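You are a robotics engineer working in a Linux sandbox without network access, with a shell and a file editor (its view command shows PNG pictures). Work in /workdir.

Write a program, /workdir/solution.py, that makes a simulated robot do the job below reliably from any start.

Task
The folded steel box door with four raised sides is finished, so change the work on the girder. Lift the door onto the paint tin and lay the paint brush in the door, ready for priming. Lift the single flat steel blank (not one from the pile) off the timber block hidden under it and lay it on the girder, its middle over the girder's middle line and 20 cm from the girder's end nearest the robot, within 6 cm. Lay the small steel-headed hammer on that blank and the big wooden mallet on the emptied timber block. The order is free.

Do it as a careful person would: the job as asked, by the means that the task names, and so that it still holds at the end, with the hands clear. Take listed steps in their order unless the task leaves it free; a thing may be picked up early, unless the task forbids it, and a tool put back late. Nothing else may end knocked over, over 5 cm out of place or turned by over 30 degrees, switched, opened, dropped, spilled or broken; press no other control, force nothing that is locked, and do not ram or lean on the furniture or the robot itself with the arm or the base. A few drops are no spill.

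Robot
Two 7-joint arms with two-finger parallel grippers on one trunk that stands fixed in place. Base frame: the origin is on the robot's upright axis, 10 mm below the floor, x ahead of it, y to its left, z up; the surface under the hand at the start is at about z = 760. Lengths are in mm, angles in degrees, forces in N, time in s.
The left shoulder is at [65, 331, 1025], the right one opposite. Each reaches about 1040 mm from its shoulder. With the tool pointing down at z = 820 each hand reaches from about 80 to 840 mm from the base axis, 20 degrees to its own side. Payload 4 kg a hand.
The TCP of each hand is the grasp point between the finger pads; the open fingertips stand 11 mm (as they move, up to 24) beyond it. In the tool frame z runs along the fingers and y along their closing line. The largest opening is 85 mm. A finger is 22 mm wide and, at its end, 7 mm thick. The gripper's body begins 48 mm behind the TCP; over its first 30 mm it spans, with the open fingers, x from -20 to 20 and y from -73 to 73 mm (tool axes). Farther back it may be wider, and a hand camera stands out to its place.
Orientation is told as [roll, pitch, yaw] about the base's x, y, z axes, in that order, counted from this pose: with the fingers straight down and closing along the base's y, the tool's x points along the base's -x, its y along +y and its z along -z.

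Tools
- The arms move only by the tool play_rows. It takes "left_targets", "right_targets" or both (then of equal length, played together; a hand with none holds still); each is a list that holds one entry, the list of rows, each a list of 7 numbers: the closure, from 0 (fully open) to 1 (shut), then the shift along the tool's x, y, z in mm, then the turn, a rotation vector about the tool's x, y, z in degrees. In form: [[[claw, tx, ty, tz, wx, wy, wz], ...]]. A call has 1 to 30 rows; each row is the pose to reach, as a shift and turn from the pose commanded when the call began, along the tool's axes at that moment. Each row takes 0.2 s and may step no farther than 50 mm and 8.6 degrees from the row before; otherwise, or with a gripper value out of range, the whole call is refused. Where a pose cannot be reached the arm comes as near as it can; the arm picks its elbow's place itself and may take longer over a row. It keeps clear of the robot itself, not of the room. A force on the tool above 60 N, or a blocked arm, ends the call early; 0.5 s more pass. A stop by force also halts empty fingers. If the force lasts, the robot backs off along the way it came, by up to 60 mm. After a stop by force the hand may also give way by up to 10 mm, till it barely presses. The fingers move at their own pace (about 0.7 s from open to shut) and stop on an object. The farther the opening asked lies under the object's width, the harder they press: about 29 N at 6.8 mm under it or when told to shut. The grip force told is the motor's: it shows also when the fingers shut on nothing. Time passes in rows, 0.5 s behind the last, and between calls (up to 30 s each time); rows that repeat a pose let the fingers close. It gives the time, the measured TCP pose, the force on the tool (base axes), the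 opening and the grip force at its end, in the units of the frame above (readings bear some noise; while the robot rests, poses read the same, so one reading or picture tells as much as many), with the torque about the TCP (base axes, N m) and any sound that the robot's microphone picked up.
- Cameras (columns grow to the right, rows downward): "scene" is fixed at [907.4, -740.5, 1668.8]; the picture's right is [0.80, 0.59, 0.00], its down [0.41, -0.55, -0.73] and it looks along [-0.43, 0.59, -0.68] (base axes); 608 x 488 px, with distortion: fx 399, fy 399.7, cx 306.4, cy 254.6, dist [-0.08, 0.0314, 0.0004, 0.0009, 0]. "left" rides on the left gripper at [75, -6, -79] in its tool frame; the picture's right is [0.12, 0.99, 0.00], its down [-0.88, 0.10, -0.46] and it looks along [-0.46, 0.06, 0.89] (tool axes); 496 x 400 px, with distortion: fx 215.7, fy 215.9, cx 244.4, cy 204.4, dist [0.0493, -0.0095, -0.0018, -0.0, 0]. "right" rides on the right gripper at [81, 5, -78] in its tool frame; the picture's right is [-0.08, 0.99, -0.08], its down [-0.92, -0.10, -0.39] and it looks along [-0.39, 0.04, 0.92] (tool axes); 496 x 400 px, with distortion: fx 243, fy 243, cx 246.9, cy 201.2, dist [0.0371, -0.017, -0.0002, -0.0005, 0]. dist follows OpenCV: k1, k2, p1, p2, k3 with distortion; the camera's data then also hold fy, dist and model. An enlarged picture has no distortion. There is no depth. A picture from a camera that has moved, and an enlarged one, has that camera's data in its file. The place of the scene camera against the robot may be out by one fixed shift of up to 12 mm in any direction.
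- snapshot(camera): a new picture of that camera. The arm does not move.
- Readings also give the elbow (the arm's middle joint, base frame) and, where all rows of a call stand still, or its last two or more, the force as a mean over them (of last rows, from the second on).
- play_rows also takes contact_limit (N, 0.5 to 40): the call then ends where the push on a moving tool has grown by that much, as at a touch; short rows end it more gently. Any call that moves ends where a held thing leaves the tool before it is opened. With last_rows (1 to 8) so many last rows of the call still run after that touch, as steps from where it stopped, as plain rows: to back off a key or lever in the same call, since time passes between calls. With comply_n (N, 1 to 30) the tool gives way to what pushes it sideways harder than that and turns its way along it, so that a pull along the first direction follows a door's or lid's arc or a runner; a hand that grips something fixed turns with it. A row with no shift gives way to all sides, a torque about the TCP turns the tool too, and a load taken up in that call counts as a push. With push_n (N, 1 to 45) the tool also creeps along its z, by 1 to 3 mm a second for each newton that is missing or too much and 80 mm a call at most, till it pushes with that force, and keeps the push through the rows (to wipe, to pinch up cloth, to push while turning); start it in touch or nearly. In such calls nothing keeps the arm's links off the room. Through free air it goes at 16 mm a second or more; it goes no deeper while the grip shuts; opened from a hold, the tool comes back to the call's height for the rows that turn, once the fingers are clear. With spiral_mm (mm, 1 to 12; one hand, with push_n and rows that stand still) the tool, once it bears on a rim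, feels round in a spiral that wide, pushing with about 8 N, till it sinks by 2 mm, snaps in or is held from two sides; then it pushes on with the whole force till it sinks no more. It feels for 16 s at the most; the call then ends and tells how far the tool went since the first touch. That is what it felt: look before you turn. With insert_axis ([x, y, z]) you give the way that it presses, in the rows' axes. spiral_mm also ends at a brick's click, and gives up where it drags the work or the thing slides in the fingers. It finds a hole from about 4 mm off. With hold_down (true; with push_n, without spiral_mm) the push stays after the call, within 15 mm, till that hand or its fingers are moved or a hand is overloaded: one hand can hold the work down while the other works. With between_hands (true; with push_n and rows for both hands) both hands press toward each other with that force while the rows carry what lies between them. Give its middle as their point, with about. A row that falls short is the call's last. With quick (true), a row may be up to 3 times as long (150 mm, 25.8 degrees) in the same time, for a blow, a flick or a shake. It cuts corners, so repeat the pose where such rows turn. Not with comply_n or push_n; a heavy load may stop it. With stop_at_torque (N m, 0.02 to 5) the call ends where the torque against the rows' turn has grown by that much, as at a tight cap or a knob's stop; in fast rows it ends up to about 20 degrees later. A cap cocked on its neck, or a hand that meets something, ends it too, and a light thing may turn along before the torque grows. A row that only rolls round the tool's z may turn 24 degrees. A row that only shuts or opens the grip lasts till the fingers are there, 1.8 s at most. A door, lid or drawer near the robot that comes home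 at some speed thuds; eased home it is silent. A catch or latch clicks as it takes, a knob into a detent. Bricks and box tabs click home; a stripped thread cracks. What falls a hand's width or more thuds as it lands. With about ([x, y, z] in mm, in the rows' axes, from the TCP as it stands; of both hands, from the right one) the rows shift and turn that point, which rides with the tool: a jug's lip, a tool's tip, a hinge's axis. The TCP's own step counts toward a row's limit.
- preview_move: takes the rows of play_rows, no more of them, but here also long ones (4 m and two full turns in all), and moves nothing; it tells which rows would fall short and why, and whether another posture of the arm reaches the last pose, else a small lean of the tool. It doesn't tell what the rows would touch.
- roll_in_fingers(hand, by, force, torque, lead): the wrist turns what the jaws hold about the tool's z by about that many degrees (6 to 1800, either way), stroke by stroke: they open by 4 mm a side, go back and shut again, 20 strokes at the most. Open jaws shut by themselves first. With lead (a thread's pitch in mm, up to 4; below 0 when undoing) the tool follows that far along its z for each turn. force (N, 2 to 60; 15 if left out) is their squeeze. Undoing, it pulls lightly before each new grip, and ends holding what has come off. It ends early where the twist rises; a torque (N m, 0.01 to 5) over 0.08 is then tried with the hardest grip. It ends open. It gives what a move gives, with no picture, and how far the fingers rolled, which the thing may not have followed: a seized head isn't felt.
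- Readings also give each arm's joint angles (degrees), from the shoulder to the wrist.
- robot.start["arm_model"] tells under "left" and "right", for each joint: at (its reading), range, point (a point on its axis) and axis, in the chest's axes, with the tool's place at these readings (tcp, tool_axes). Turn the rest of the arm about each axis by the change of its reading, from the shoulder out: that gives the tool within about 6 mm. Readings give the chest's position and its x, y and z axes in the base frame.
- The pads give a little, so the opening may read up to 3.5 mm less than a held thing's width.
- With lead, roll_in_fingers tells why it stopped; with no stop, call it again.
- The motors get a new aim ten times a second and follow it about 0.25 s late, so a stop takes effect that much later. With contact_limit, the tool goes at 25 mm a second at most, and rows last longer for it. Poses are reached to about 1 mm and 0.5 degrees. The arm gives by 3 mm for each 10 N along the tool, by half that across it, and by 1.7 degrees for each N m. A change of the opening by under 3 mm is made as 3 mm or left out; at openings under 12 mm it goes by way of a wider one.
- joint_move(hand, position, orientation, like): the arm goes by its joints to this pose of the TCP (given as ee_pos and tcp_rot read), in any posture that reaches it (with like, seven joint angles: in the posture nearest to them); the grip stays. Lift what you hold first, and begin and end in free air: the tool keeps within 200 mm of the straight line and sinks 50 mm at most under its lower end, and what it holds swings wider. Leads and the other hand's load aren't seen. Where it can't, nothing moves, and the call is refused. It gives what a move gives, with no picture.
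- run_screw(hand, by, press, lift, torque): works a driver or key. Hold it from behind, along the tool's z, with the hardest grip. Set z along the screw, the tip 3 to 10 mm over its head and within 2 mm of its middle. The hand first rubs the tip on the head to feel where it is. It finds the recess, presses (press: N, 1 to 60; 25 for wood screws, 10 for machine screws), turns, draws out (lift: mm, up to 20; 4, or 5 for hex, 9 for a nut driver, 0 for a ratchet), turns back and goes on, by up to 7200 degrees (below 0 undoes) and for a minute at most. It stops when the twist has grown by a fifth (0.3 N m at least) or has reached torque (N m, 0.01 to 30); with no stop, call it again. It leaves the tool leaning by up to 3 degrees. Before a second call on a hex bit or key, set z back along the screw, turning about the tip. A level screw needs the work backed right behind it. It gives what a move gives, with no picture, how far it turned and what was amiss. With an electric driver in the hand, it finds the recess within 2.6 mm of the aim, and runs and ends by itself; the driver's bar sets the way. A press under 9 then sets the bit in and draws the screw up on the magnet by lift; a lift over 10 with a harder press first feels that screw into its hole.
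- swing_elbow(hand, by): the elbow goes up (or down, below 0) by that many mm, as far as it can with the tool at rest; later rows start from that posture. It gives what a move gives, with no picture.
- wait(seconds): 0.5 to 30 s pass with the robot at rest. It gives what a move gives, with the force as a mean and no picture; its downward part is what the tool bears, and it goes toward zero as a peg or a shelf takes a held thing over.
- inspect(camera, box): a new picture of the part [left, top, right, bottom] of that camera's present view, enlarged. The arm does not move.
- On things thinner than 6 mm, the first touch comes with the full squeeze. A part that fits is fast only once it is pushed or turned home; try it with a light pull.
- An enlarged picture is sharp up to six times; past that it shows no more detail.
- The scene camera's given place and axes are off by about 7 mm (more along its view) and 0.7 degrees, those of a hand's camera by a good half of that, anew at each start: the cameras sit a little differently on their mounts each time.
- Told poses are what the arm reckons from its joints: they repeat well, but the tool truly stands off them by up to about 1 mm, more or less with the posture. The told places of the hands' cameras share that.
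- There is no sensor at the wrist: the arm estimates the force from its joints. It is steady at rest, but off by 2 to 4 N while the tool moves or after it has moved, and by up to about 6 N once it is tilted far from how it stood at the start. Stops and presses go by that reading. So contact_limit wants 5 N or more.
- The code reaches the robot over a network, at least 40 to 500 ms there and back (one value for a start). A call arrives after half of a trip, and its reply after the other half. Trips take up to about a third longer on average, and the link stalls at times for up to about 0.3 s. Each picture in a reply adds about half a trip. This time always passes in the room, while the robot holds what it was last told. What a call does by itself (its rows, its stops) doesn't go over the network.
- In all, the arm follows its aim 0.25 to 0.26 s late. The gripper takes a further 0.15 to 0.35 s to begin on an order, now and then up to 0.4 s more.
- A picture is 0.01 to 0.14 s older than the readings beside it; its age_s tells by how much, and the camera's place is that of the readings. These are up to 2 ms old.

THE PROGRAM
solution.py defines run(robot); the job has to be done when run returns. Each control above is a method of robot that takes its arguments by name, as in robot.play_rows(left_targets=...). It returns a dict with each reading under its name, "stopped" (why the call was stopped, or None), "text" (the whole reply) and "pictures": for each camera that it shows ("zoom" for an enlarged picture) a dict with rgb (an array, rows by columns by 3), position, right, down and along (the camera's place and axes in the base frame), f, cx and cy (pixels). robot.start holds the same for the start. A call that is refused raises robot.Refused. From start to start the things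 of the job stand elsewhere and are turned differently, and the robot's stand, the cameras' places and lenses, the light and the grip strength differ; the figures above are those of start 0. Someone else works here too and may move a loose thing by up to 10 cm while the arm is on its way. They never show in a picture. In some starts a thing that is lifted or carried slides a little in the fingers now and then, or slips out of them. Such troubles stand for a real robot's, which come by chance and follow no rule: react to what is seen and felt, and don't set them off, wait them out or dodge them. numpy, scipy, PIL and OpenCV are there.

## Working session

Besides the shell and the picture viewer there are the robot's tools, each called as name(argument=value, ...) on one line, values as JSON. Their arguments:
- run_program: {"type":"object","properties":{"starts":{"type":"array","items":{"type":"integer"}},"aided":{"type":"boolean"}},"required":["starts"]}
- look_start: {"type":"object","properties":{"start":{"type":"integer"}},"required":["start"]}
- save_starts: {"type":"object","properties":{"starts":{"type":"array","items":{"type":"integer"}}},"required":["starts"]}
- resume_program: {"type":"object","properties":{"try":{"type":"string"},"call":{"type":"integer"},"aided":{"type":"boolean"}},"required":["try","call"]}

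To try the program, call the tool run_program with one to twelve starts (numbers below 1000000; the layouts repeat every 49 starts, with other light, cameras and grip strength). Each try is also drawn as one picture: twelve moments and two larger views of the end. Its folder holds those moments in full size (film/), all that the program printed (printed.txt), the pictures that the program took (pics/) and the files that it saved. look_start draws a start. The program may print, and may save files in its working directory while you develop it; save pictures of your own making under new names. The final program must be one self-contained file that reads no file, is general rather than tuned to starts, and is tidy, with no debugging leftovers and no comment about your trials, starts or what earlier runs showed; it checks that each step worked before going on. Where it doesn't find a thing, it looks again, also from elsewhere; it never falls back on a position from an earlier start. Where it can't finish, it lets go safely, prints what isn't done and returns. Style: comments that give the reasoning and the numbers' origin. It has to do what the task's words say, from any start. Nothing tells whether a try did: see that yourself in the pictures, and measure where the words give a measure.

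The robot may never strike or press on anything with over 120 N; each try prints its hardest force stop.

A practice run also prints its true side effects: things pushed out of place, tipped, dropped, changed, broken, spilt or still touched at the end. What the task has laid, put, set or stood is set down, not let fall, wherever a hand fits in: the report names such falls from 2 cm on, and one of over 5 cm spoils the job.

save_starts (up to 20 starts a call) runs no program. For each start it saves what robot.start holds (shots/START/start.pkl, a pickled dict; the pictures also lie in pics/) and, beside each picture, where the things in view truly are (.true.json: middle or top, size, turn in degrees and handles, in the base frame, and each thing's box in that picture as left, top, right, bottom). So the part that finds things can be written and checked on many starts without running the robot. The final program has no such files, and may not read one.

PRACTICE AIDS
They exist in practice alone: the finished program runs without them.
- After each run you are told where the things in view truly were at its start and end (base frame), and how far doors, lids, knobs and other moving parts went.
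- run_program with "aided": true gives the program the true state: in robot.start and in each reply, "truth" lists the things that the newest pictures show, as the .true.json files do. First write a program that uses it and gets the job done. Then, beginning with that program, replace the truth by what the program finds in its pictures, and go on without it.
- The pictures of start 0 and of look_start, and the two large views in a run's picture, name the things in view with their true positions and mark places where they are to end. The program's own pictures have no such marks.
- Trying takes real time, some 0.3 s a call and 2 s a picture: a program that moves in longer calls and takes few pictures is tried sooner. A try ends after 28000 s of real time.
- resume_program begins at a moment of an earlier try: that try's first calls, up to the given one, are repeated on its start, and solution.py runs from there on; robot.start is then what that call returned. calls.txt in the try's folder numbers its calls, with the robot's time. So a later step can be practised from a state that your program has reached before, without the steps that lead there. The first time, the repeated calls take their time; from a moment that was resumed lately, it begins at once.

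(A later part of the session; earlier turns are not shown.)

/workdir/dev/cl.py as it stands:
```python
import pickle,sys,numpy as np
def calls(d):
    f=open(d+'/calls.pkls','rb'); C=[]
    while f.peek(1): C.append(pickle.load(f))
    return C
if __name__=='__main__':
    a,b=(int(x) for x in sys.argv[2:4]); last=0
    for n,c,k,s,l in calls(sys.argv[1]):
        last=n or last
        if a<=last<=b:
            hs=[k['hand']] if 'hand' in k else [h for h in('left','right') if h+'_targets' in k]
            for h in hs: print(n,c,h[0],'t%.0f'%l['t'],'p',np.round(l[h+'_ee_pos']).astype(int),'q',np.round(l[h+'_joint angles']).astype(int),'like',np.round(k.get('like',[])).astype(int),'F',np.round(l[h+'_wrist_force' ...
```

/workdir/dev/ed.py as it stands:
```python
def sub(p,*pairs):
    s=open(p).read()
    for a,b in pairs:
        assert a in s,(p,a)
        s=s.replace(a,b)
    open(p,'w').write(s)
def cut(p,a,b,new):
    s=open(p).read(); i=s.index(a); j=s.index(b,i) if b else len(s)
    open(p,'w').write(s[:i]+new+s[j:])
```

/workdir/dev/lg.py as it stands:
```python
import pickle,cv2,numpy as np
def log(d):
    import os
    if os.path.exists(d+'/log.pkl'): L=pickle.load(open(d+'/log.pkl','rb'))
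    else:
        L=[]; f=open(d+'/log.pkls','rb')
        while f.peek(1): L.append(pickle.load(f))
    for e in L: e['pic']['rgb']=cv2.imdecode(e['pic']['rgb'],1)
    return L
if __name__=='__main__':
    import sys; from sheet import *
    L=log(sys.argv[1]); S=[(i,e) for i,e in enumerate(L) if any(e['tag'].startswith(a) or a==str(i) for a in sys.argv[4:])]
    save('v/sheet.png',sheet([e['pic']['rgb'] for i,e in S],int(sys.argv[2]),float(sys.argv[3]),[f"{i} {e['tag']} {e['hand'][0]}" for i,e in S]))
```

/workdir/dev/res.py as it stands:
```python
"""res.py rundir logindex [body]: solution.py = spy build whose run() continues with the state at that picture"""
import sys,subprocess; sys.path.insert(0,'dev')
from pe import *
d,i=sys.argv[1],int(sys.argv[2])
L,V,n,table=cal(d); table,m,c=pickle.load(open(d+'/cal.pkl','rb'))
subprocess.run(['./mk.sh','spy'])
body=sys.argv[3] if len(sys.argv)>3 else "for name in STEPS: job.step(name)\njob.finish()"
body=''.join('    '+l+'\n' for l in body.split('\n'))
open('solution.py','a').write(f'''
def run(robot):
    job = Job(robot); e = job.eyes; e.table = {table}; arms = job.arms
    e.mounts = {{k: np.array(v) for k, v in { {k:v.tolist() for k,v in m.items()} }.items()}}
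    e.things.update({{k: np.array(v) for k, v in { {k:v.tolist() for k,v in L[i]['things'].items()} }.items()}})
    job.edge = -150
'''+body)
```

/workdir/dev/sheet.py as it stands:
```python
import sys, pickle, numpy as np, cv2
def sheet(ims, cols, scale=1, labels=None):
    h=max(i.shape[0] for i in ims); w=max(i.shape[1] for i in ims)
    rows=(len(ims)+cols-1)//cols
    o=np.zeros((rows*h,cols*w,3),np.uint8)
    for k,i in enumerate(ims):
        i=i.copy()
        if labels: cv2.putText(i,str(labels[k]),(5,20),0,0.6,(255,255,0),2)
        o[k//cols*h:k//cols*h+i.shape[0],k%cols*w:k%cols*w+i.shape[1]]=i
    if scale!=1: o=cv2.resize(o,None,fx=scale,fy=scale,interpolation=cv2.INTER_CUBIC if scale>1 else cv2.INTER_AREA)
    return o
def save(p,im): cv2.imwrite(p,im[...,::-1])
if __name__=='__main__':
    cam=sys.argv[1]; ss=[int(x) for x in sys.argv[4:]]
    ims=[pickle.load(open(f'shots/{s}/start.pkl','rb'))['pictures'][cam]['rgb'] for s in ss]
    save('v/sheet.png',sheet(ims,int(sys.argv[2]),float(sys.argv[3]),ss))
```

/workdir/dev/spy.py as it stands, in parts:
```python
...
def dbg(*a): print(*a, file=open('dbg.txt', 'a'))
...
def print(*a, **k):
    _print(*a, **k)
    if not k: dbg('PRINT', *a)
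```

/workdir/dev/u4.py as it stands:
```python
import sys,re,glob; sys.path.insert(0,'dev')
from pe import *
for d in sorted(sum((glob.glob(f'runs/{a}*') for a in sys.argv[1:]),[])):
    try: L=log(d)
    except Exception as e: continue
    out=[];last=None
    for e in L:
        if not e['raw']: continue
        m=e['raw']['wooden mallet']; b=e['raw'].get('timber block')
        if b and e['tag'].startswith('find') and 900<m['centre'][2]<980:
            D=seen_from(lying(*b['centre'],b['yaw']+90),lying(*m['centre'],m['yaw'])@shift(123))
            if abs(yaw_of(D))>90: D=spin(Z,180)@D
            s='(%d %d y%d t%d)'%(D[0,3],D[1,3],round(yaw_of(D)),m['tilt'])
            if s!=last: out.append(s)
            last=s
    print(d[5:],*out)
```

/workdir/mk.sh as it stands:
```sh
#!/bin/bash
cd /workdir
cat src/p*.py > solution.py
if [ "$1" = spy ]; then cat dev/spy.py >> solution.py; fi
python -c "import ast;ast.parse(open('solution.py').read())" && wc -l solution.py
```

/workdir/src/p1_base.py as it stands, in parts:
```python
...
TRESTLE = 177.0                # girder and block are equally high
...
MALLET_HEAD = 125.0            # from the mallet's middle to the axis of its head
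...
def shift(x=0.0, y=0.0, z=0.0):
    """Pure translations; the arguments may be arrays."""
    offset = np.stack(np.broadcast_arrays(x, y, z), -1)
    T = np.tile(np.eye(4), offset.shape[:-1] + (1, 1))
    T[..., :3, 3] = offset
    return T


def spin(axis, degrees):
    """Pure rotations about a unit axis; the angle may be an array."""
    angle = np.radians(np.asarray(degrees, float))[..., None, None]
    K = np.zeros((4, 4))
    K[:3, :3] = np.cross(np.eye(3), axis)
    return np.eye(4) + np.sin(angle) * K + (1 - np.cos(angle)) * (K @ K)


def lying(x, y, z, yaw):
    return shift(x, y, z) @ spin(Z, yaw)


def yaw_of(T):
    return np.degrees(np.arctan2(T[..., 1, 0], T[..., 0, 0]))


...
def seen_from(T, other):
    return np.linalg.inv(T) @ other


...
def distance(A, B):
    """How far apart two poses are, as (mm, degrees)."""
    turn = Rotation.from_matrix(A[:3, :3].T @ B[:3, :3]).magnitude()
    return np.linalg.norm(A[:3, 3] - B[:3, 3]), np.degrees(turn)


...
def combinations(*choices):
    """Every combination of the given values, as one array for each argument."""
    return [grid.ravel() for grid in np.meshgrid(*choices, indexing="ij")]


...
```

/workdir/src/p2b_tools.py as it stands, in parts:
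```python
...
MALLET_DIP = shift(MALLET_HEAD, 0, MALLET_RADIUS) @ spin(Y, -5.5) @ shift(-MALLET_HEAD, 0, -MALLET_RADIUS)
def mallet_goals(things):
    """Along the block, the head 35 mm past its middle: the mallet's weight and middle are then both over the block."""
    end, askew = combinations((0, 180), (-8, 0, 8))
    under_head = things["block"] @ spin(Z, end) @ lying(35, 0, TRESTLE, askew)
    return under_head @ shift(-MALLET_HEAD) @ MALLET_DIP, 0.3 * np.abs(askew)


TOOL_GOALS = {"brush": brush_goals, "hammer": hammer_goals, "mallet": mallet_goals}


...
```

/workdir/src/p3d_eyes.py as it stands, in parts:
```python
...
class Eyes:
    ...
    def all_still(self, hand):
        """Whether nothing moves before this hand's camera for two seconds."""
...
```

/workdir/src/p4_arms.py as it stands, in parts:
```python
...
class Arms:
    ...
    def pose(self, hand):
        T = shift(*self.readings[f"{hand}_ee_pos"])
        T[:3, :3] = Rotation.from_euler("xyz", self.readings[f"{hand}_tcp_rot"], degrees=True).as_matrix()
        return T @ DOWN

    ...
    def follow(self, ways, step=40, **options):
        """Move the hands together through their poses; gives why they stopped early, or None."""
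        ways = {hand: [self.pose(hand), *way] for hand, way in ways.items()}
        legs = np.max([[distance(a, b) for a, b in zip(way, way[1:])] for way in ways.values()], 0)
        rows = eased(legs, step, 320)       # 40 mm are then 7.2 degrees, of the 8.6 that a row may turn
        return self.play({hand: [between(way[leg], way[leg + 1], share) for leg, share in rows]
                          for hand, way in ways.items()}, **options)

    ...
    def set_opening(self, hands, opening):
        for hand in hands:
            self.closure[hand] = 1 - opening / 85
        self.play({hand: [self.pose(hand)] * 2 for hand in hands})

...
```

```bash
cd /workdir && python dev/cl.py runs/027_start138 180 232; ls runs | grep -v "02[567]_" | tail -22
```

```text
180 joint_move l t525 p [ 566  458 1209] q [-16  23   1  49  -4  97  16] like [-16  22   0  50  -3  96  16] F [ 1 -1  2] w 33.9 
182 joint_move l t529 p [ 464  400 1160] q [ -2 -11   0 106  13  51 -23] like [ -2 -11   0 106  14  51 -23] F [1 1 2] w 33.9 
184 joint_move l t533 p [ 445  322 1124] q [ -7  20   1  70 -11 104  14] like [ -7  20   0  70 -11 104  14] F [0 1 2] w 33.9 
185 play_rows l t535 p [ 445  322 1071] q [ -7  20   1  79 -11  95  16] like [] F [-1  0  2] w 33.9 
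186 play_rows l t536 p [ 445  322 1070] q [ -7  20   1  79 -11  94  16] like [] F [-1 -1  2] w 69.9 
188 play_rows l t548 p [446 323 836] q [ -8  36   0 102 -12  57  24] like [] F [0 0 2] w 69.9 
190 play_rows l t552 p [433 310 784] q [ -7  41  -1 107 -14  48  24] like [] F [0 1 3] w 69.9 
191 play_rows l t554 p [434 310 784] q [ -7  41  -1 107 -14  48  24] like [] F [-1  3  2] w 25.5 
192 play_rows l t560 p [305 324 941] q [-13  10  -2 120 -11  65  24] like [] F [-1  1 -7] w 25.5 
193 play_rows l t565 p [ 305  325 1109] q [-12   1  -1  96 -10  98  19] like [] F [ 0  0 -7] w 25.5 
194 play_rows l t572 p [ 573  420 1108] q [  -2   16   16   78  -12   70 -101] like [] F [-2  0 -6] w 25.5 
195 play_rows l t575 p [ 666  453 1110] q [   6   32   28   56   -8   78 -149] like [] F [-1  0 -7] w 25.5 
197 play_rows l t580 p [606 468 969] q [   6   25   25   96  -10   40 -146] like [] F [2 1 0] w 25.5 
198 play_rows l t583 p [597 468 954] q [   6   26   25   98  -10   38 -144] like [] F [-1  1 -2] w 25.5 stopped in row 14 (left hand): the force on the to
199 play_rows l t585 p [597 468 954] q [   6   26   25   97  -10   39 -144] like [] F [-1  2  1] w 70.5 
203 play_rows l t590 p [597 469 954] q [   6   26   25   97  -10   39 -144] like [] F [0 1 0] w 26.1 
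204 play_rows l t592 p [597 469 954] q [   6   26   25   97  -10   39 -144] like [] F [0 0 2] w 70.5 
208 play_rows l t598 p [597 469 954] q [   6   26   25   97  -10   38 -144] like [] F [0 1 0] w 26.1 
209 play_rows l t600 p [597 468 954] q [   6   26   25   97  -10   39 -144] like [] F [0 0 0] w 70.5 
213 play_rows l t604 p [597 469 954] q [   6   26   25   97  -10   39 -144] like [] F [-1  1  0] w 26.1 
214 play_rows l t606 p [597 468 955] q [   6   26   25   97  -10   39 -144] like [] F [0 0 2] w 69.9 
218 play_rows l t612 p [597 469 955] q [   6   26   25   97  -10   39 -144] like [] F [-1  1  1] w 26.4 
219 play_rows l t614 p [597 468 954] q [   6   26   25   97  -10   39 -144] like [] F [0 1 1] w 70.5 
223 play_rows l t619 p [598 469 954] q [   6   26   25   97  -10   39 -144] like [] F [-1  2  0] w 26.4 
224 play_rows l t620 p [598 469 954] q [   6   26   25   97  -10   38 -144] like [] F [-1  0  3] w 70.5 
228 play_rows l t626 p [597 470 954] q [   6   26   25   97  -10   38 -144] like [] F [-1  2  2] w 26.4 
229 play_rows l t628 p [597 468 955] q [   6   26   25   97  -10   39 -144] like [] F [-1 -1  1] w 70.5 
230 play_rows l t631 p [ 580  461 1005] q [   8   20   27   96   -8   45 -145] like [] F [-1  0  1] w 70.5 
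231 play_rows l t633 p [ 579  461 1070] q [  10   17   29   88   -5   56 -147] like [] F [-2 -1  1] w 70.5 
232 play_rows l t634 p [ 579  460 1125] q [  10   16   29   79   -5   66 -147] like [] F [-1  1  2] w 70.5 
016_start43
016_start59
016_start68
016_start69
016_start86
017_start4
018_start100
018_start101
018_start103
018_start104
018_start105
018_start106
018_start109
018_start110
018_start92
018_start99
019_start109
020_start109
021_start109
022_start109
023_start109
024_start109
```

```bash
cd /workdir && export OMP_NUM_THREADS=1; for r in 019 020 021 022 023 024; do echo == $r; grep -v "truth moved\|^   c" runs/${r}_start109/dbg.txt | cut -c1-200 | head -30; done; python dev/u4.py 016 018 025 026 027
```

```text
== 019
== 020
held {'centre': [470.0, 470.0, 944.0], 'size': [360.0, 145.0, 84.0], 'yaw': 4.0, 'tilt': 9, 'foot_top_z': [874.0, 1015.0]}
{'name': 'timber block', 'centre': [543.0, 476.0, 833.0], 'size': [120.0, 230.0, 177.0], 'yaw': -86.0, 'tilt': 0, 'foot_top_z': [745.0, 922.0]}
open {'centre': [470.0, 470.0, 944.0], 'size': [360.0, 145.0, 84.0], 'yaw': 4.0, 'tilt': 10, 'foot_top_z': [873.0, 1015.0]}
wait {'centre': [470.0, 470.0, 944.0], 'size': [360.0, 145.0, 84.0], 'yaw': 4.0, 'tilt': 10, 'foot_top_z': [873.0, 1015.0]}
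wait {'centre': [470.0, 470.0, 944.0], 'size': [360.0, 145.0, 84.0], 'yaw': 4.0, 'tilt': 10, 'foot_top_z': [873.0, 1015.0]}
wait {'centre': [470.0, 470.0, 944.0], 'size': [360.0, 145.0, 84.0], 'yaw': 4.0, 'tilt': 10, 'foot_top_z': [873.0, 1015.0]}
out {'centre': [470.0, 470.0, 944.0], 'size': [360.0, 145.0, 84.0], 'yaw': 4.0, 'tilt': 10, 'foot_top_z': [873.0, 1015.0]}
wait {'centre': [470.0, 470.0, 944.0], 'size': [360.0, 145.0, 84.0], 'yaw': 4.0, 'tilt': 10, 'foot_top_z': [873.0, 1015.0]}
wait {'centre': [470.0, 470.0, 944.0], 'size': [360.0, 145.0, 84.0], 'yaw': 4.0, 'tilt': 10, 'foot_top_z': [873.0, 1015.0]}
wait {'centre': [470.0, 470.0, 944.0], 'size': [360.0, 145.0, 84.0], 'yaw': 4.0, 'tilt': 10, 'foot_top_z': [873.0, 1015.0]}
['stopped', 'text', 't', 'left_ee_pos', 'left_tcp_rot', 'left_wrist_force', 'left_mean force', 'left_ft_torque', 'left_grip_width', 'left_finger_force', 'left_joint angles', 'left_elbow', 'right_ee_po
== 021
0 [476.0, 468.0, 945.0] 5.0 9 [874.0, 1015.0]
644.7 [478.0, 467.0, 945.0] 5.0 9 [875.0, 1015.0] 
646.1 [480.0, 467.0, 945.0] 6.0 9 [875.0, 1015.0] 
647.5 [481.0, 466.0, 945.0] 6.0 9 [876.0, 1015.0] 
648.9 [483.0, 466.0, 945.0] 6.0 9 [876.0, 1015.0] 
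651.9 [487.0, 465.0, 946.0] 7.0 9 [877.0, 1014.0] 
657.9 [494.0, 463.0, 947.0] 8.0 8 [879.0, 1014.0] 
668.9 [507.0, 460.0, 948.0] 10.0 8 [882.0, 1014.0] 
680.0 [521.0, 457.0, 949.0] 12.0 7 [885.0, 1013.0] 
end [521.0, 457.0, 949.0] 12.0 7 [885.0, 1013.0]
== 022
W down [-0.1  0.1 -8.3] [-0.7, -0.8, 3.2]
W fast 2 (array([475., 469.]), 5.0, 9) (array([475., 469.]), 5.0, 9) 0
W down [ 0.1 -1.   9.2] [-0.5, -2.2, -5.2]
W slow 4 (array([470., 469.]), 4.0, 10) (array([470., 469.]), 4.0, 10) 0
W down [ 0.1 -1.1 11.4] [-1.1, -1.2, -3.7]
W fast 6 (array([470., 468.]), 5.0, 10) (array([470., 468.]), 5.0, 10) 0
W down [-0.1 -0.9 11.8] [-1.7, -0.4, -2.3]
W slow 8 (array([470., 469.]), 4.0, 10) (array([470., 469.]), 4.0, 10) 0
W down [ 0.1 -0.6 11.2] [-0.5, -0.9, -4.8]
W fast 8 (array([472., 469.]), 5.0, 10) (array([476., 467.]), 5.0, 9) 4
W creep 10 (array([479., 467.]), 6.0, 9) (array([483., 465.]), 7.0, 9) 4
W steadied 10 (array([488., 469.]), 5.0, 9) (array([492., 467.]), 6.0, 8) 4
W creep 12 (array([495., 466.]), 7.0, 8) (array([499., 465.]), 7.0, 8) 4
W steadied 12 (array([501., 472.]), 4.0, 8) (array([501., 472.]), 4.0, 8) 0
W down [-0.3 -0.8  8.2] [-3.4, -1.9, -2.7]
W slow 12 (array([470., 468.]), 5.0, 10) (array([470., 468.]), 5.0, 10) 0
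W down [ 0.  -0.8 11.2] [-1.4, -0.1, -1.7]
W fast 12 (array([472., 468.]), 5.0, 9) (array([477., 466.]), 6.0, 9) 5
W creep 14 (array([479., 466.]), 6.0, 9) (array([484., 464.]), 7.0, 9) 5
W steadied 14 (array([488., 469.]), 5.0, 9) (array([493., 468.]), 6.0, 8) 5
W creep 16 (array([495., 467.]), 6.0, 8) (array([500., 466.]), 7.0, 8) 5
W steadied 16 (array([502., 471.]), 5.0, 8) (array([502., 471.]), 5.0, 8) 0
W down [-0.5 -0.9  7.7] [-1.6, -0.6, -4.7]
W slow 16 (array([470., 468.]), 5.0, 10) (array([470., 468.]), 5.0, 10) 0
W down [-0.8 -0.7 11.4] [-1.7, -1.3, -2.5]
W fast 16 (array([469., 469.]), 4.0, 10) (array([470., 469.]), 5.0, 10) 1
W down [ 0.  -1.4 10.8] [-0.6, -1.5, -4.6]
W slow 16 (array([474., 467.]), 6.0, 9) (array([479., 466.]), 6.0, 9) 5
W creep 18 (array([481., 465.]), 7.0, 9) (array([486., 464.]), 8.0, 9) 5
W steadied 18 (array([488., 471.]), 4.0, 9) (array([488., 471.]), 4.0, 9) 0
== 023
W (20, 0, 0) [0, 0, 0, 0, 0, 0, 0, 0, 0, 0] [20.   0.1] 0 12
W (0, 0, 0) [0, 0, 0, 0, 0, 0, 0, 0, 0, 0] [-0.  -0.5] 0 14
W (-20, 0, 0) [0, 0, 0, 0, 0, 0, 0, 0, 0, 0] [-19.8   0.7] 0 17
W (80, 0, 0) [3, 0, 0, 2, 3, 3, 0, 2, 3, 3] [85.4 -1.2] 1 8
W (50, 0, 12) [0, 0, 0, 0, 0, 0, 0, 0, 0, 0] [51.8  0.4] 12 9
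W (50, 0, -12) [3, 0, 0, 3, 3, 3, 3, 3, 3, 0] [53.4  0.1] -12 9
== 024
W (25, 0, -8) [0, 0, 0, 0, 0, 0] [25.4 -0.3] -8 11
W (25, 0, 8) [0, 0, 0, 0, 0, 0] [25.1  0.8] 8 11
W (25, 5, -3) [0, 0, 0, 0, 0, 0] [25.9  2.2] -4 11
W (25, -5, -3) [3, 3, 0, 0, 3, 3] [33.5 -1.9] -1 11
W (25, 5, 3) [4, 3, 0, 2, 3, 2] [32.5  2.4] 1 11
W (25, -5, 3) [0, 0, 0, 0, 0, 0] [27.4 -1.8] 4 11
W (32, 0, 0) [0, 0, 0, 0, 0, 0] [31.4 -0.6] 0 11
W (32, 0, -8) [0, 0, 0, 4, 3, 0] [34.9 -0. ] -8 10
W (40, 0, 0) [0, 0, 0, 0, 0, 0] [40.9 -0.3] 0 10
W (18, 0, -8) [0, 0, 0, 0, 0, 0] [18.   0.2] -8 12
W (10, 0, -8) [0, 0, 0, 0, 0, 0] [ 9.5 -0.2] -8 13
016_start42 (54 -1 y0 t9)
016_start43
016_start59 (49 0 y0 t10)
016_start68 (49 0 y0 t10)
016_start69 (50 1 y0 t10)
016_start86 (49 1 y0 t10)
018_start100 (61 0 y-2 t9) (68 0 y-3 t9) (84 0 y-6 t8) (91 0 y-7 t7) (95 1 y-7 t7) (105 0 y-9 t7) (108 0 y-9 t7)
018_start101 (50 0 y-8 t9)
018_start103 (48 -1 y0 t10)
018_start104 (66 0 y3 t9) (71 0 y4 t8) (84 0 y6 t8) (92 0 y7 t7) (96 -1 y7 t7) (106 0 y9 t7) (108 0 y9 t7)
018_start105 (46 0 y0 t10)
018_start106 (47 0 y0 t10)
018_start109 (68 0 y4 t8) (77 0 y5 t8) (95 0 y8 t7) (104 0 y9 t7) (109 0 y9 t7)
018_start110 (48 0 y0 t10)
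018_start92 (52 0 y1 t9)
018_start99 (47 -1 y-1 t10)
025_start111 (32 0 y0 t11)
025_start112 (32 -1 y0 t11)
025_start114 (48 -1 y1 t10)
025_start115 (46 -1 y0 t10)
025_start116 (34 0 y0 t11)
025_start119 (34 -2 y-1 t11)
025_start120 (35 -1 y0 t11)
025_start121 (30 0 y-1 t11)
025_start123 (34 0 y0 t11)
025_start149 (34 0 y-1 t11)
026_start125 (40 0 y-8 t10)
026_start126 (34 0 y0 t11)
026_start128 (34 1 y0 t11)
026_start129 (39 0 y0 t10)
026_start130 (45 0 y8 t10)
026_start131 (31 1 y0 t11)
026_start132 (40 -1 y-8 t10)
026_start133 (40 0 y0 t10)
026_start134 (33 1 y0 t11)
026_start136 (34 1 y1 t11)
027_start137 (34 0 y0 t11)
027_start138 (84 -1 y-2 t8) (89 -1 y-1 t8) (104 0 y3 t7) (112 0 y4 t7) (114 0 y5 t7)
027_start139 (35 0 y0 t11)
027_start142 (33 0 y0 t11)
027_start143 (48 0 y0 t10)
027_start144 (36 -1 y0 t10)
027_start145 (38 1 y0 t10)
027_start146 (34 0 y0 t11)
027_start147 (33 0 y0 t11)
027_start151 (34 1 y1 t11)
027_start156 (41 0 y0 t10)
027_start162 (40 0 y0 t10)grep: runs/019_start109/dbg.txt: No such file or directory
```

```bash
cd /workdir && export OMP_NUM_THREADS=1; cat > dev/u9.py <<'E'
import sys,re,glob; sys.path.insert(0,'dev')
from pe import *
for d in sorted(sum((glob.glob(f'runs/{a}*') for a in sys.argv[1:]),[])):
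    L=log(d); S=[e for e in L if e['tag'].startswith('still')]
    e=S[0]; m=e['raw']['wooden mallet']; b=e['raw']['timber block']
    M=lying(*m['centre'],m['yaw']); P=seen_from(M,e['poses'][e['hand']]); z=P[:3,2]; y=P[:3,1]
    D=seen_from(lying(*b['centre'],b['yaw']+90),M@shift(123))
    if abs(yaw_of(D))>90: D=spin(Z,180)@D
    print(d[5:],'fails',open(d+'/dbg.txt').read().count('still False'),'lean %.0f side %.1f yawoff %.1f'%(np.degrees(np.arcsin(z[0])),np.degrees(np.arcsin(y[2])),np.degrees(np.arcsin(y[0]))),'tcp',P[:3,3].round(),'head',D[:2,3].round(),round(yaw_of(D)),m['tilt'])
E
python dev/u9.py 025 026 027
```

```text
025_start111 fails 0 lean 16 side -0.1 yawoff -0.4 tcp [60.  0. 14.] head [33. -0.] 0 11
025_start112 fails 0 lean 27 side -0.4 yawoff 0.5 tcp [61.  1. 12.] head [33. -1.] 0 11
025_start114 fails 2 lean 38 side -14.1 yawoff 2.9 tcp [57.  2. 18.] head [37. -2.] 1 10
025_start115 fails 2 lean 27 side 0.1 yawoff 0.9 tcp [59. -1. 15.] head [34. -2.] 0 11
025_start116 fails 0 lean 39 side -0.2 yawoff 0.0 tcp [57.  0. 14.] head [35. -0.] 0 11
025_start119 fails 0 lean 28 side 0.5 yawoff -0.1 tcp [59.  1. 13.] head [35. -3.] -1 11
025_start120 fails 0 lean 38 side -13.9 yawoff 2.0 tcp [57.  3. 15.] head [35. -1.] 0 11
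025_start121 fails 0 lean 5 side 0.3 yawoff -0.2 tcp [62.  0.  8.] head [31. -1.] -1 11
025_start123 fails 0 lean 5 side -0.6 yawoff 0.1 tcp [60. -0. 12.] head [35.  0.] 0 11
025_start149 fails 0 lean 5 side -0.5 yawoff 0.5 tcp [61.  0. 11.] head [34. -0.] -1 11
026_start125 fails 1 lean 17 side 0.1 yawoff 0.1 tcp [57. -1. 13.] head [37.  1.] -8 10
026_start126 fails 0 lean 51 side 0.1 yawoff -0.5 tcp [56.  1. 14.] head [35. -0.] 0 11
026_start128 fails 0 lean 27 side 0.4 yawoff -0.1 tcp [59. -1. 13.] head [34.  2.] 0 11
026_start129 fails 1 lean 28 side 0.1 yawoff -0.1 tcp [57. -1. 15.] head [35.  1.] 0 11
026_start130 fails 1 lean 50 side -0.2 yawoff 0.2 tcp [53.  0. 17.] head [41. -0.] 8 10
026_start131 fails 0 lean 17 side 0.0 yawoff -0.5 tcp [63. -0.  8.] head [31.  1.] 0 11
026_start132 fails 1 lean 16 side 0.2 yawoff 0.1 tcp [60. -0. 12.] head [36.  0.] -8 10
026_start133 fails 1 lean 39 side 0.2 yawoff -0.4 tcp [56. -0. 13.] head [37.  1.] 0 10
026_start134 fails 0 lean 51 side -0.3 yawoff -0.5 tcp [57. -2. 17.] head [34.  1.] 0 11
026_start136 fails 0 lean 39 side -0.8 yawoff 0.7 tcp [56. -1. 20.] head [35.  1.] 1 11
027_start137 fails 1 lean 39 side -0.1 yawoff 0.8 tcp [59.  0. 13.] head [35. -1.] 0 11
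027_start138 fails 6 lean 16 side 13.6 yawoff -1.6 tcp [60. -1. 13.] head [35. -1.] -8 11
027_start139 fails 0 lean 28 side 0.3 yawoff -0.4 tcp [58.  1. 18.] head [36. -1.] 0 11
027_start142 fails 0 lean 39 side 0.2 yawoff -0.1 tcp [58.  1. 16.] head [34.  0.] 0 11
027_start143 fails 2 lean 39 side -0.3 yawoff 0.6 tcp [55. -0. 15.] head [36. -1.] 0 11
027_start144 fails 1 lean 39 side 0.7 yawoff -0.4 tcp [58.  0. 15.] head [33. -3.] -1 11
027_start145 fails 1 lean 39 side 0.4 yawoff -0.1 tcp [58. -0.  9.] head [34.  2.] 0 11
027_start146 fails 0 lean 39 side 0.2 yawoff -0.4 tcp [56.  0. 13.] head [35. -0.] 0 11
027_start147 fails 0 lean 16 side -0.3 yawoff 0.1 tcp [59.  0. 12.] head [34.  1.] 0 11
027_start151 fails 0 lean 39 side -13.4 yawoff 2.5 tcp [57.  0. 12.] head [35.  1.] 1 11
027_start156 fails 2 lean 27 side 0.6 yawoff -0.6 tcp [59. -1. 10.] head [32.  2.] 0 11
027_start162 fails 1 lean 28 side 0.0 yawoff 0.1 tcp [57. -1. 19.] head [36.  1.] 0 11
```

```bash
cd /workdir && export OMP_NUM_THREADS=1; cat > dev/body_creep2.txt <<'E'
def pos(s):
    r = robot.wait(seconds=s); m = [x for x in r['truth'] if x['name'] == 'wooden mallet'][0]
    return lying(*m['centre'][:2], 922, m['yaw']) @ shift(125 * np.cos(np.radians(m['tilt'])))
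robot.snapshot(camera='left')
h = ['left']; P = arms.pose('left'); H = pos(0.5)
for how in ('draw', 'lift', 'plain', 'light', 'press'):
    res = []
    for i in range(14):
        arms.set_opening(h, 70)
        a = pos(0.5); b = pos(2)
        res.append(int(distance(a, b)[0] + .5))
        A = shift(*H[:3, 0] * (seen_from(H, b)[0, 3] + res[-1])) @ P
        if how == 'plain' and distance(A, P)[0] < 25:
            arms.set_opening(h, 12); continue
        arms.follow({'left': [A]}, 5)
        arms.set_opening(h, 23 if how == 'light' else 12)
        up = shift(z={'lift': 10, 'press': -2}.get(how, 0))
        arms.follow({'left': [up @ A, up @ P, P]}, 3)
    dbg('W', how, res, seen_from(H, b)[:2, 3])
arms.set_opening(h, 70)
E
python dev/res.py runs/027_start138 48 "$(cat dev/body_creep2.txt)"
```

```text
1820 solution.py
```

resume_program(try="027_start138", call=198, aided=true)

```text
start 138: the program ran to its end; ended at 1367 s after 401 calls; force stops 0; side effects: none; picture: runs/028_start138/film.png
truly, at the start (base frame, mm): folded box door middle [686.0, 72.0, 922.0], turned -96.0 degrees; paint tin middle [676.0, -443.0, 823.0], turned -63.0 degrees; paint brush middle [359.0, 2.0, 752.0], turned 156.0 degrees; sheet metal blank middle [624.0, 459.0, 922.0], turned -96.0 degrees; steel girder middle [1319.0, 12.0, 833.0], turned -96.0 degrees; ball-pein hammer middle [411.0, -320.0, 756.0], turned 45.0 degrees; wooden mallet middle [494.0, 304.0, 776.0], turned 174.0 degrees; timber block middle [624.0, 459.0, 833.0], turned -96.0 degrees; lock end hem of the folded box door middle [519.0, 88.0, 962.0], turned to 172.0 degrees (shut 0.0, open 90.0); lock end flange of the folded box door middle [518.0, 88.0, 944.0], turned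 to 90.0 degrees (shut 0.0, open 90.0); right side hem of the folded box door middle [673.0, -65.0, 962.0], turned to 172.0 degrees (shut 0.0, open 90.0); right side flange of the folded box door middle [673.0, -66.0, 944.0], turned to 90.0 degrees (shut 0.0, open 90.0); right side hem of the seventh blank middle [606.0, 270.0, 922.0], turned to 0.0 degrees (shut 0.0, open 90.0); lock end hem of the seventh blank middle [405.0, 481.0, 922.0], turned to 0.0 degrees (shut 0.0, open 90.0); lock end flange of the seventh blank middle [434.0, 478.0, 922.0], turned to 0.0 degrees (shut 0.0, open 90.0); right side flange of the seventh blank middle [608.0, 299.0, 922.0], turned to 0.0 degrees (shut 0.0, open 90.0)
truly, at the end (base frame, mm): folded box door middle [677.0, -443.0, 903.0], turned -128.0 degrees; paint brush middle [675.0, -443.0, 912.0], turned 127.0 degrees; sheet metal blank middle [720.0, 66.0, 922.0], turned -93.0 degrees; steel girder middle [1319.0, 12.0, 833.0], turned -96.0 degrees; ball-pein hammer middle [648.0, 94.0, 934.0], turned -141.0 degrees; wooden mallet middle [536.0, 484.0, 941.0], turned -14.0 degrees; timber block middle [624.0, 459.0, 833.0], turned -96.0 degrees; left side hem of the seventh blank middle [731.0, 256.0, 922.0], turned to -0.0 degrees (shut 0.0, open 90.0); left side flange of the seventh blank middle [729.0, 227.0, 922.0], turned to -0.0 degrees (shut 0.0, open 90.0); right side hem of the folded box door middle [592.0, -552.0, 943.0], turned to 172.0 degrees (shut 0.0, open 90.0); lock end hem of the fifth blank middle [861.0, 547.0, 749.0], turned to 0.0 degrees (shut 0.0, open 90.0); right side flange of the folded box door middle [591.0, -552.0, 925.0], turned to 90.0 degrees (shut 0.0, open 90.0); lock end hem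 of the folded box door middle [545.0, -339.0, 943.0], turned to 172.0 degrees (shut 0.0, open 90.0); lock end flange of the folded box door middle [544.0, -339.0, 925.0], turned to 90.0 degrees (shut 0.0, open 90.0); lock end flange of the fifth blank middle [889.0, 553.0, 749.0], turned to 0.0 degrees (shut 0.0, open 90.0); lock end hem of the fourth blank middle [910.0, 558.0, 748.0], turned to -0.0 degrees (shut 0.0, open 90.0)
truly, parts that move: lock end hem of the folded box door turns from 0 (shut) to 90 (open) degrees: 172 at the start, 172 to 172 on the way, 172 at the end; lock end flange of the folded box door turns from 0 (shut) to 90 (open) degrees: 90 at the start, 90 to 90 on the way, 90 at the end; right side hem of the folded box door turns from 0 (shut) to 90 (open) degrees: 172 at the start, 172 to 172 on the way, 172 at the end; right side flange of the folded box door turns from 0 (shut) to 90 (open) degrees: 90 at the start, 90 to 90 on the way, 90 at the end; right side hem of the seventh blank turns from 0 (shut) to 90 (open) degrees: 0 at the start, 0 to 0 on the way, -0 at the end; lock end hem of the seventh blank turns from 0 (shut) to 90 (open) degrees: 0 at the start, 0 to 0 on the way, -0 at the end; lock end flange of the seventh blank turns from 0 (shut) to 90 (open) degrees: 0 at the start, 0 to 0 on the way, -0 at the end; right side flange of the seventh blank turns from 0 (shut) to 90 (open) degrees: 0 at the start, 0 to 0 on the way, -0 at the end
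```

```bash
cd /workdir && grep "^W" runs/028_start138/dbg.txt
```

```text
W draw [4, 4, 0, 0, 0, 0, 0, 4, 3, 3, 3, 4, 4, 3] [3.2 2.2]
W lift [3, 4, 4, 4, 3, 4, 2, 4, 4, 2, 3, 3, 3, 4] [5.7 3.9]
W plain [3, 3, 3, 3, 3, 3, 0, 2, 3, 3, 4, 2, 3, 3] [5.7 3.9]
W light [2, 2, 3, 4, 4, 4, 4, 3, 4, 4, 3, 3, 3, 3] [5.5 2.7]
W press [4, 3, 3, 3, 3, 3, 3, 4, 3, 4, 2, 3, 3, 4] [5.7 3.9]
```

```bash
cd /workdir && export OMP_NUM_THREADS=1; cat > dev/body_creep2.txt <<'E'
def pos(s):
    r = robot.wait(seconds=s); m = [x for x in r['truth'] if x['name'] == 'wooden mallet'][0]
    return lying(*m['centre'][:2], 922, m['yaw']) @ shift(125 * np.cos(np.radians(m['tilt'])))
robot.snapshot(camera='left')
h = ['left']; H = pos(0.5); G = seen_from(H, arms.pose('left')); B = lying(624, 459, 922, -6)
arms.set_opening(h, 60); b = pos(0.5); last = 0
for y, yaw in [(y, yaw) for yaw in (-8, 0, 8) for y in (0, 8, 16, 24, -8, -16, -24)] + [(0, 16), (0, 24), (12, 24), (0, 32), (0, 40), (0, -16), (0, -24), (-12, -24), (0, -32)]:
    res = []; P = B @ lying(35, y, 0, yaw) @ G
    for i in range(4):
        A = b @ shift(last) @ G
        arms.follow({'left': [A]}, 5)
        arms.set_opening(h, 12)
        up = shift(z=15)
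        arms.follow({'left': [up @ A, up @ P, shift(z=4) @ P]}, 8)
        arms.follow({'left': [P]}, 1.7)
        arms.set_opening(h, 60)
        a = pos(0.5); b = pos(1.5); last = int(distance(a, b)[0] + .5)
        res.append(last)
    dbg('W', (y, yaw), res, seen_from(B, b)[:2, 3], round(yaw_of(seen_from(B, b))))
E
python dev/res.py runs/027_start138 48 "$(cat dev/body_creep2.txt)"
```

```text
1820 solution.py
```

resume_program(try="027_start138", call=198, aided=true)

```text
start 138: the program ran to its end; ended at 2132 s after 845 calls; force stops 0; side effects: none; picture: runs/029_start138/film.png
truly, at the start (base frame, mm): folded box door middle [686.0, 72.0, 922.0], turned -96.0 degrees; paint tin middle [676.0, -443.0, 823.0], turned -63.0 degrees; paint brush middle [359.0, 2.0, 752.0], turned 156.0 degrees; sheet metal blank middle [624.0, 459.0, 922.0], turned -96.0 degrees; steel girder middle [1319.0, 12.0, 833.0], turned -96.0 degrees; ball-pein hammer middle [411.0, -320.0, 756.0], turned 45.0 degrees; wooden mallet middle [494.0, 304.0, 776.0], turned 174.0 degrees; timber block middle [624.0, 459.0, 833.0], turned -96.0 degrees; lock end hem of the folded box door middle [519.0, 88.0, 962.0], turned to 172.0 degrees (shut 0.0, open 90.0); lock end flange of the folded box door middle [518.0, 88.0, 944.0], turned to 90.0 degrees (shut 0.0, open 90.0); right side hem of the folded box door middle [673.0, -65.0, 962.0], turned to 172.0 degrees (shut 0.0, open 90.0); right side flange of the folded box door middle [673.0, -66.0, 944.0], turned to 90.0 degrees (shut 0.0, open 90.0); right side hem of the seventh blank middle [606.0, 270.0, 922.0], turned to 0.0 degrees (shut 0.0, open 90.0); lock end hem of the seventh blank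 middle [405.0, 481.0, 922.0], turned to 0.0 degrees (shut 0.0, open 90.0); lock end flange of the seventh blank middle [434.0, 478.0, 922.0], turned to 0.0 degrees (shut 0.0, open 90.0); right side flange of the seventh blank middle [608.0, 299.0, 922.0], turned to 0.0 degrees (shut 0.0, open 90.0)
truly, at the end (base frame, mm): folded box door middle [677.0, -443.0, 903.0], turned -128.0 degrees; paint brush middle [675.0, -443.0, 912.0], turned 127.0 degrees; sheet metal blank middle [720.0, 66.0, 922.0], turned -93.0 degrees; steel girder middle [1319.0, 12.0, 833.0], turned -96.0 degrees; ball-pein hammer middle [648.0, 94.0, 934.0], turned -141.0 degrees; wooden mallet middle [564.0, 530.0, 935.0], turned -38.0 degrees; timber block middle [625.0, 459.0, 833.0], turned -96.0 degrees; left side hem of the seventh blank middle [731.0, 256.0, 922.0], turned to -0.0 degrees (shut 0.0, open 90.0); left side flange of the seventh blank middle [729.0, 227.0, 922.0], turned to -0.0 degrees (shut 0.0, open 90.0); lock end hem of the fifth blank middle [861.0, 547.0, 749.0], turned to 0.0 degrees (shut 0.0, open 90.0); right side hem of the folded box door middle [592.0, -552.0, 943.0], turned to 172.0 degrees (shut 0.0, open 90.0); right side flange of the folded box door middle [591.0, -552.0, 925.0], turned to 90.0 degrees (shut 0.0, open 90.0); lock end hem of the folded box door middle [545.0, -339.0, 943.0], turned to 172.0 degrees (shut 0.0, open 90.0); lock end flange of the fifth blank middle [889.0, 553.0, 749.0], turned to 0.0 degrees (shut 0.0, open 90.0); lock end flange of the folded box door middle [544.0, -339.0, 925.0], turned to 90.0 degrees (shut 0.0, open 90.0); lock end hem of the fourth blank middle [910.0, 558.0, 748.0], turned to -0.0 degrees (shut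 0.0, open 90.0)
truly, parts that move: lock end hem of the folded box door turns from 0 (shut) to 90 (open) degrees: 172 at the start, 172 to 172 on the way, 172 at the end; lock end flange of the folded box door turns from 0 (shut) to 90 (open) degrees: 90 at the start, 90 to 90 on the way, 90 at the end; right side hem of the folded box door turns from 0 (shut) to 90 (open) degrees: 172 at the start, 172 to 172 on the way, 172 at the end; right side flange of the folded box door turns from 0 (shut) to 90 (open) degrees: 90 at the start, 90 to 90 on the way, 90 at the end; right side hem of the seventh blank turns from 0 (shut) to 90 (open) degrees: 0 at the start, 0 to 0 on the way, 0 at the end; lock end hem of the seventh blank turns from 0 (shut) to 90 (open) degrees: 0 at the start, 0 to 0 on the way, -0 at the end; lock end flange of the seventh blank turns from 0 (shut) to 90 (open) degrees: 0 at the start, 0 to 0 on the way, -0 at the end; right side flange of the seventh blank turns from 0 (shut) to 90 (open) degrees: 0 at the start, 0 to 0 on the way, 0 at the end
```

```bash
cd /workdir && grep "^W" runs/029_start138/dbg.txt
```

```text
W (0, -8) [2, 3, 0, 3] [40.7 -0.3] -6
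W (8, -8) [3, 3, 0, 3] [40.   1.3] -9
W (16, -8) [0, 0, 0, 0] [34.9 18.1] -7
W (24, -8) [0, 0, 0, 0] [35.1 25.2] -7
W (-8, -8) [2, 3, 3, 3] [40.6 -1.1] -4
W (-16, -8) [0, 0, 0, 0] [ 35.1 -13. ] -7
W (-24, -8) [0, 0, 0, 0] [ 31.9 -25.5] -8
W (0, 0) [2, 0, 0, 3] [38.9 -0.7] 1
W (8, 0) [2, 2, 2, 3] [40.9  2.2] -2
W (16, 0) [0, 0, 0, 0] [35.5 18.1] 1
W (24, 0) [0, 0, 0, 0] [35.7 26.2] 1
W (-8, 0) [3, 4, 3, 3] [38.3 -1.4] 3
W (-16, 0) [0, 0, 0, 0] [ 34.9 -16.3] 0
W (-24, 0) [0, 0, 0, 0] [ 33.6 -21.3] 1
W (0, 8) [3, 0, 0, 4] [40.1  0.6] 9
W (8, 8) [3, 3, 4, 3] [40.1  2.1] 5
W (16, 8) [0, 0, 0, 0] [34.9 17.2] 9
W (24, 8) [0, 0, 0, 0] [34.4 23. ] 8
W (-8, 8) [0, 2, 3, 2] [37.9 -0.3] 11
W (-16, 8) [0, 0, 0, 0] [ 34.1 -13.1] 9
W (-24, 8) [0, 0, 0, 0] [ 33.9 -21.1] 9
W (0, 16) [0, 0, 0, 0] [36.5 -0.8] 16
W (0, 24) [1, 1, 3, 1] [35.3 -1.1] 32
W (12, 24) [0, 0, 0, 0] [33.3 12.6] 25
W (0, 32) [1, 0, 0, 0] [36.4 -2. ] 32
W (0, 40) [0, 0, 0, 0] [34.8  1.1] 39
W (0, -16) [0, 2, 0, 0] [35.6 -2.4] -16
W (0, -24) [2, 1, 1, 0] [33.8  2.6] -31
W (-12, -24) [0, 0, 0, 0] [ 36.1 -12. ] -23
W (0, -32) [0, 0, 0, 0] [35.8  0.1] -32
```

```bash
cd /workdir && export OMP_NUM_THREADS=1; python - <<'E'
import sys; sys.path.insert(0,'dev')
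from ed import *
sub('src/p2b_tools.py',('''    """Along the block, the head 35 mm past its middle: the mallet's weight and middle are then both over the block."""
    end, askew = combinations((0, 180), (-8, 0, 8))
    under_head = things["block"] @ spin(Z, end) @ lying(35, 0, TRESTLE, askew)
    return under_head @ shift(-MALLET_HEAD) @ MALLET_DIP, 0.3 * np.abs(askew)
''','''    """Along the block, the head 35 mm past its middle: the mallet's weight and middle are then both over the block.

    The head is 24 mm longer than the block is wide. Borne by the two edges alone it rocks, and so walks along them.
    Laid 22 mm to one side, it has one end on the block's face and lies still."""
    end, side, askew = combinations((0, 180), (-1, 1), (-4, 2, 8, 14))
    under_head = things["block"] @ spin(Z, end) @ lying(35, 22 * side, TRESTLE, askew * side)
    return under_head @ shift(-MALLET_HEAD) @ MALLET_DIP, 0.3 * np.abs(askew - 8)      # 8 brings the handle to the middle
'''))
E
./mk.sh spy && python -c "import solution"
```

```text
1823 solution.py
```

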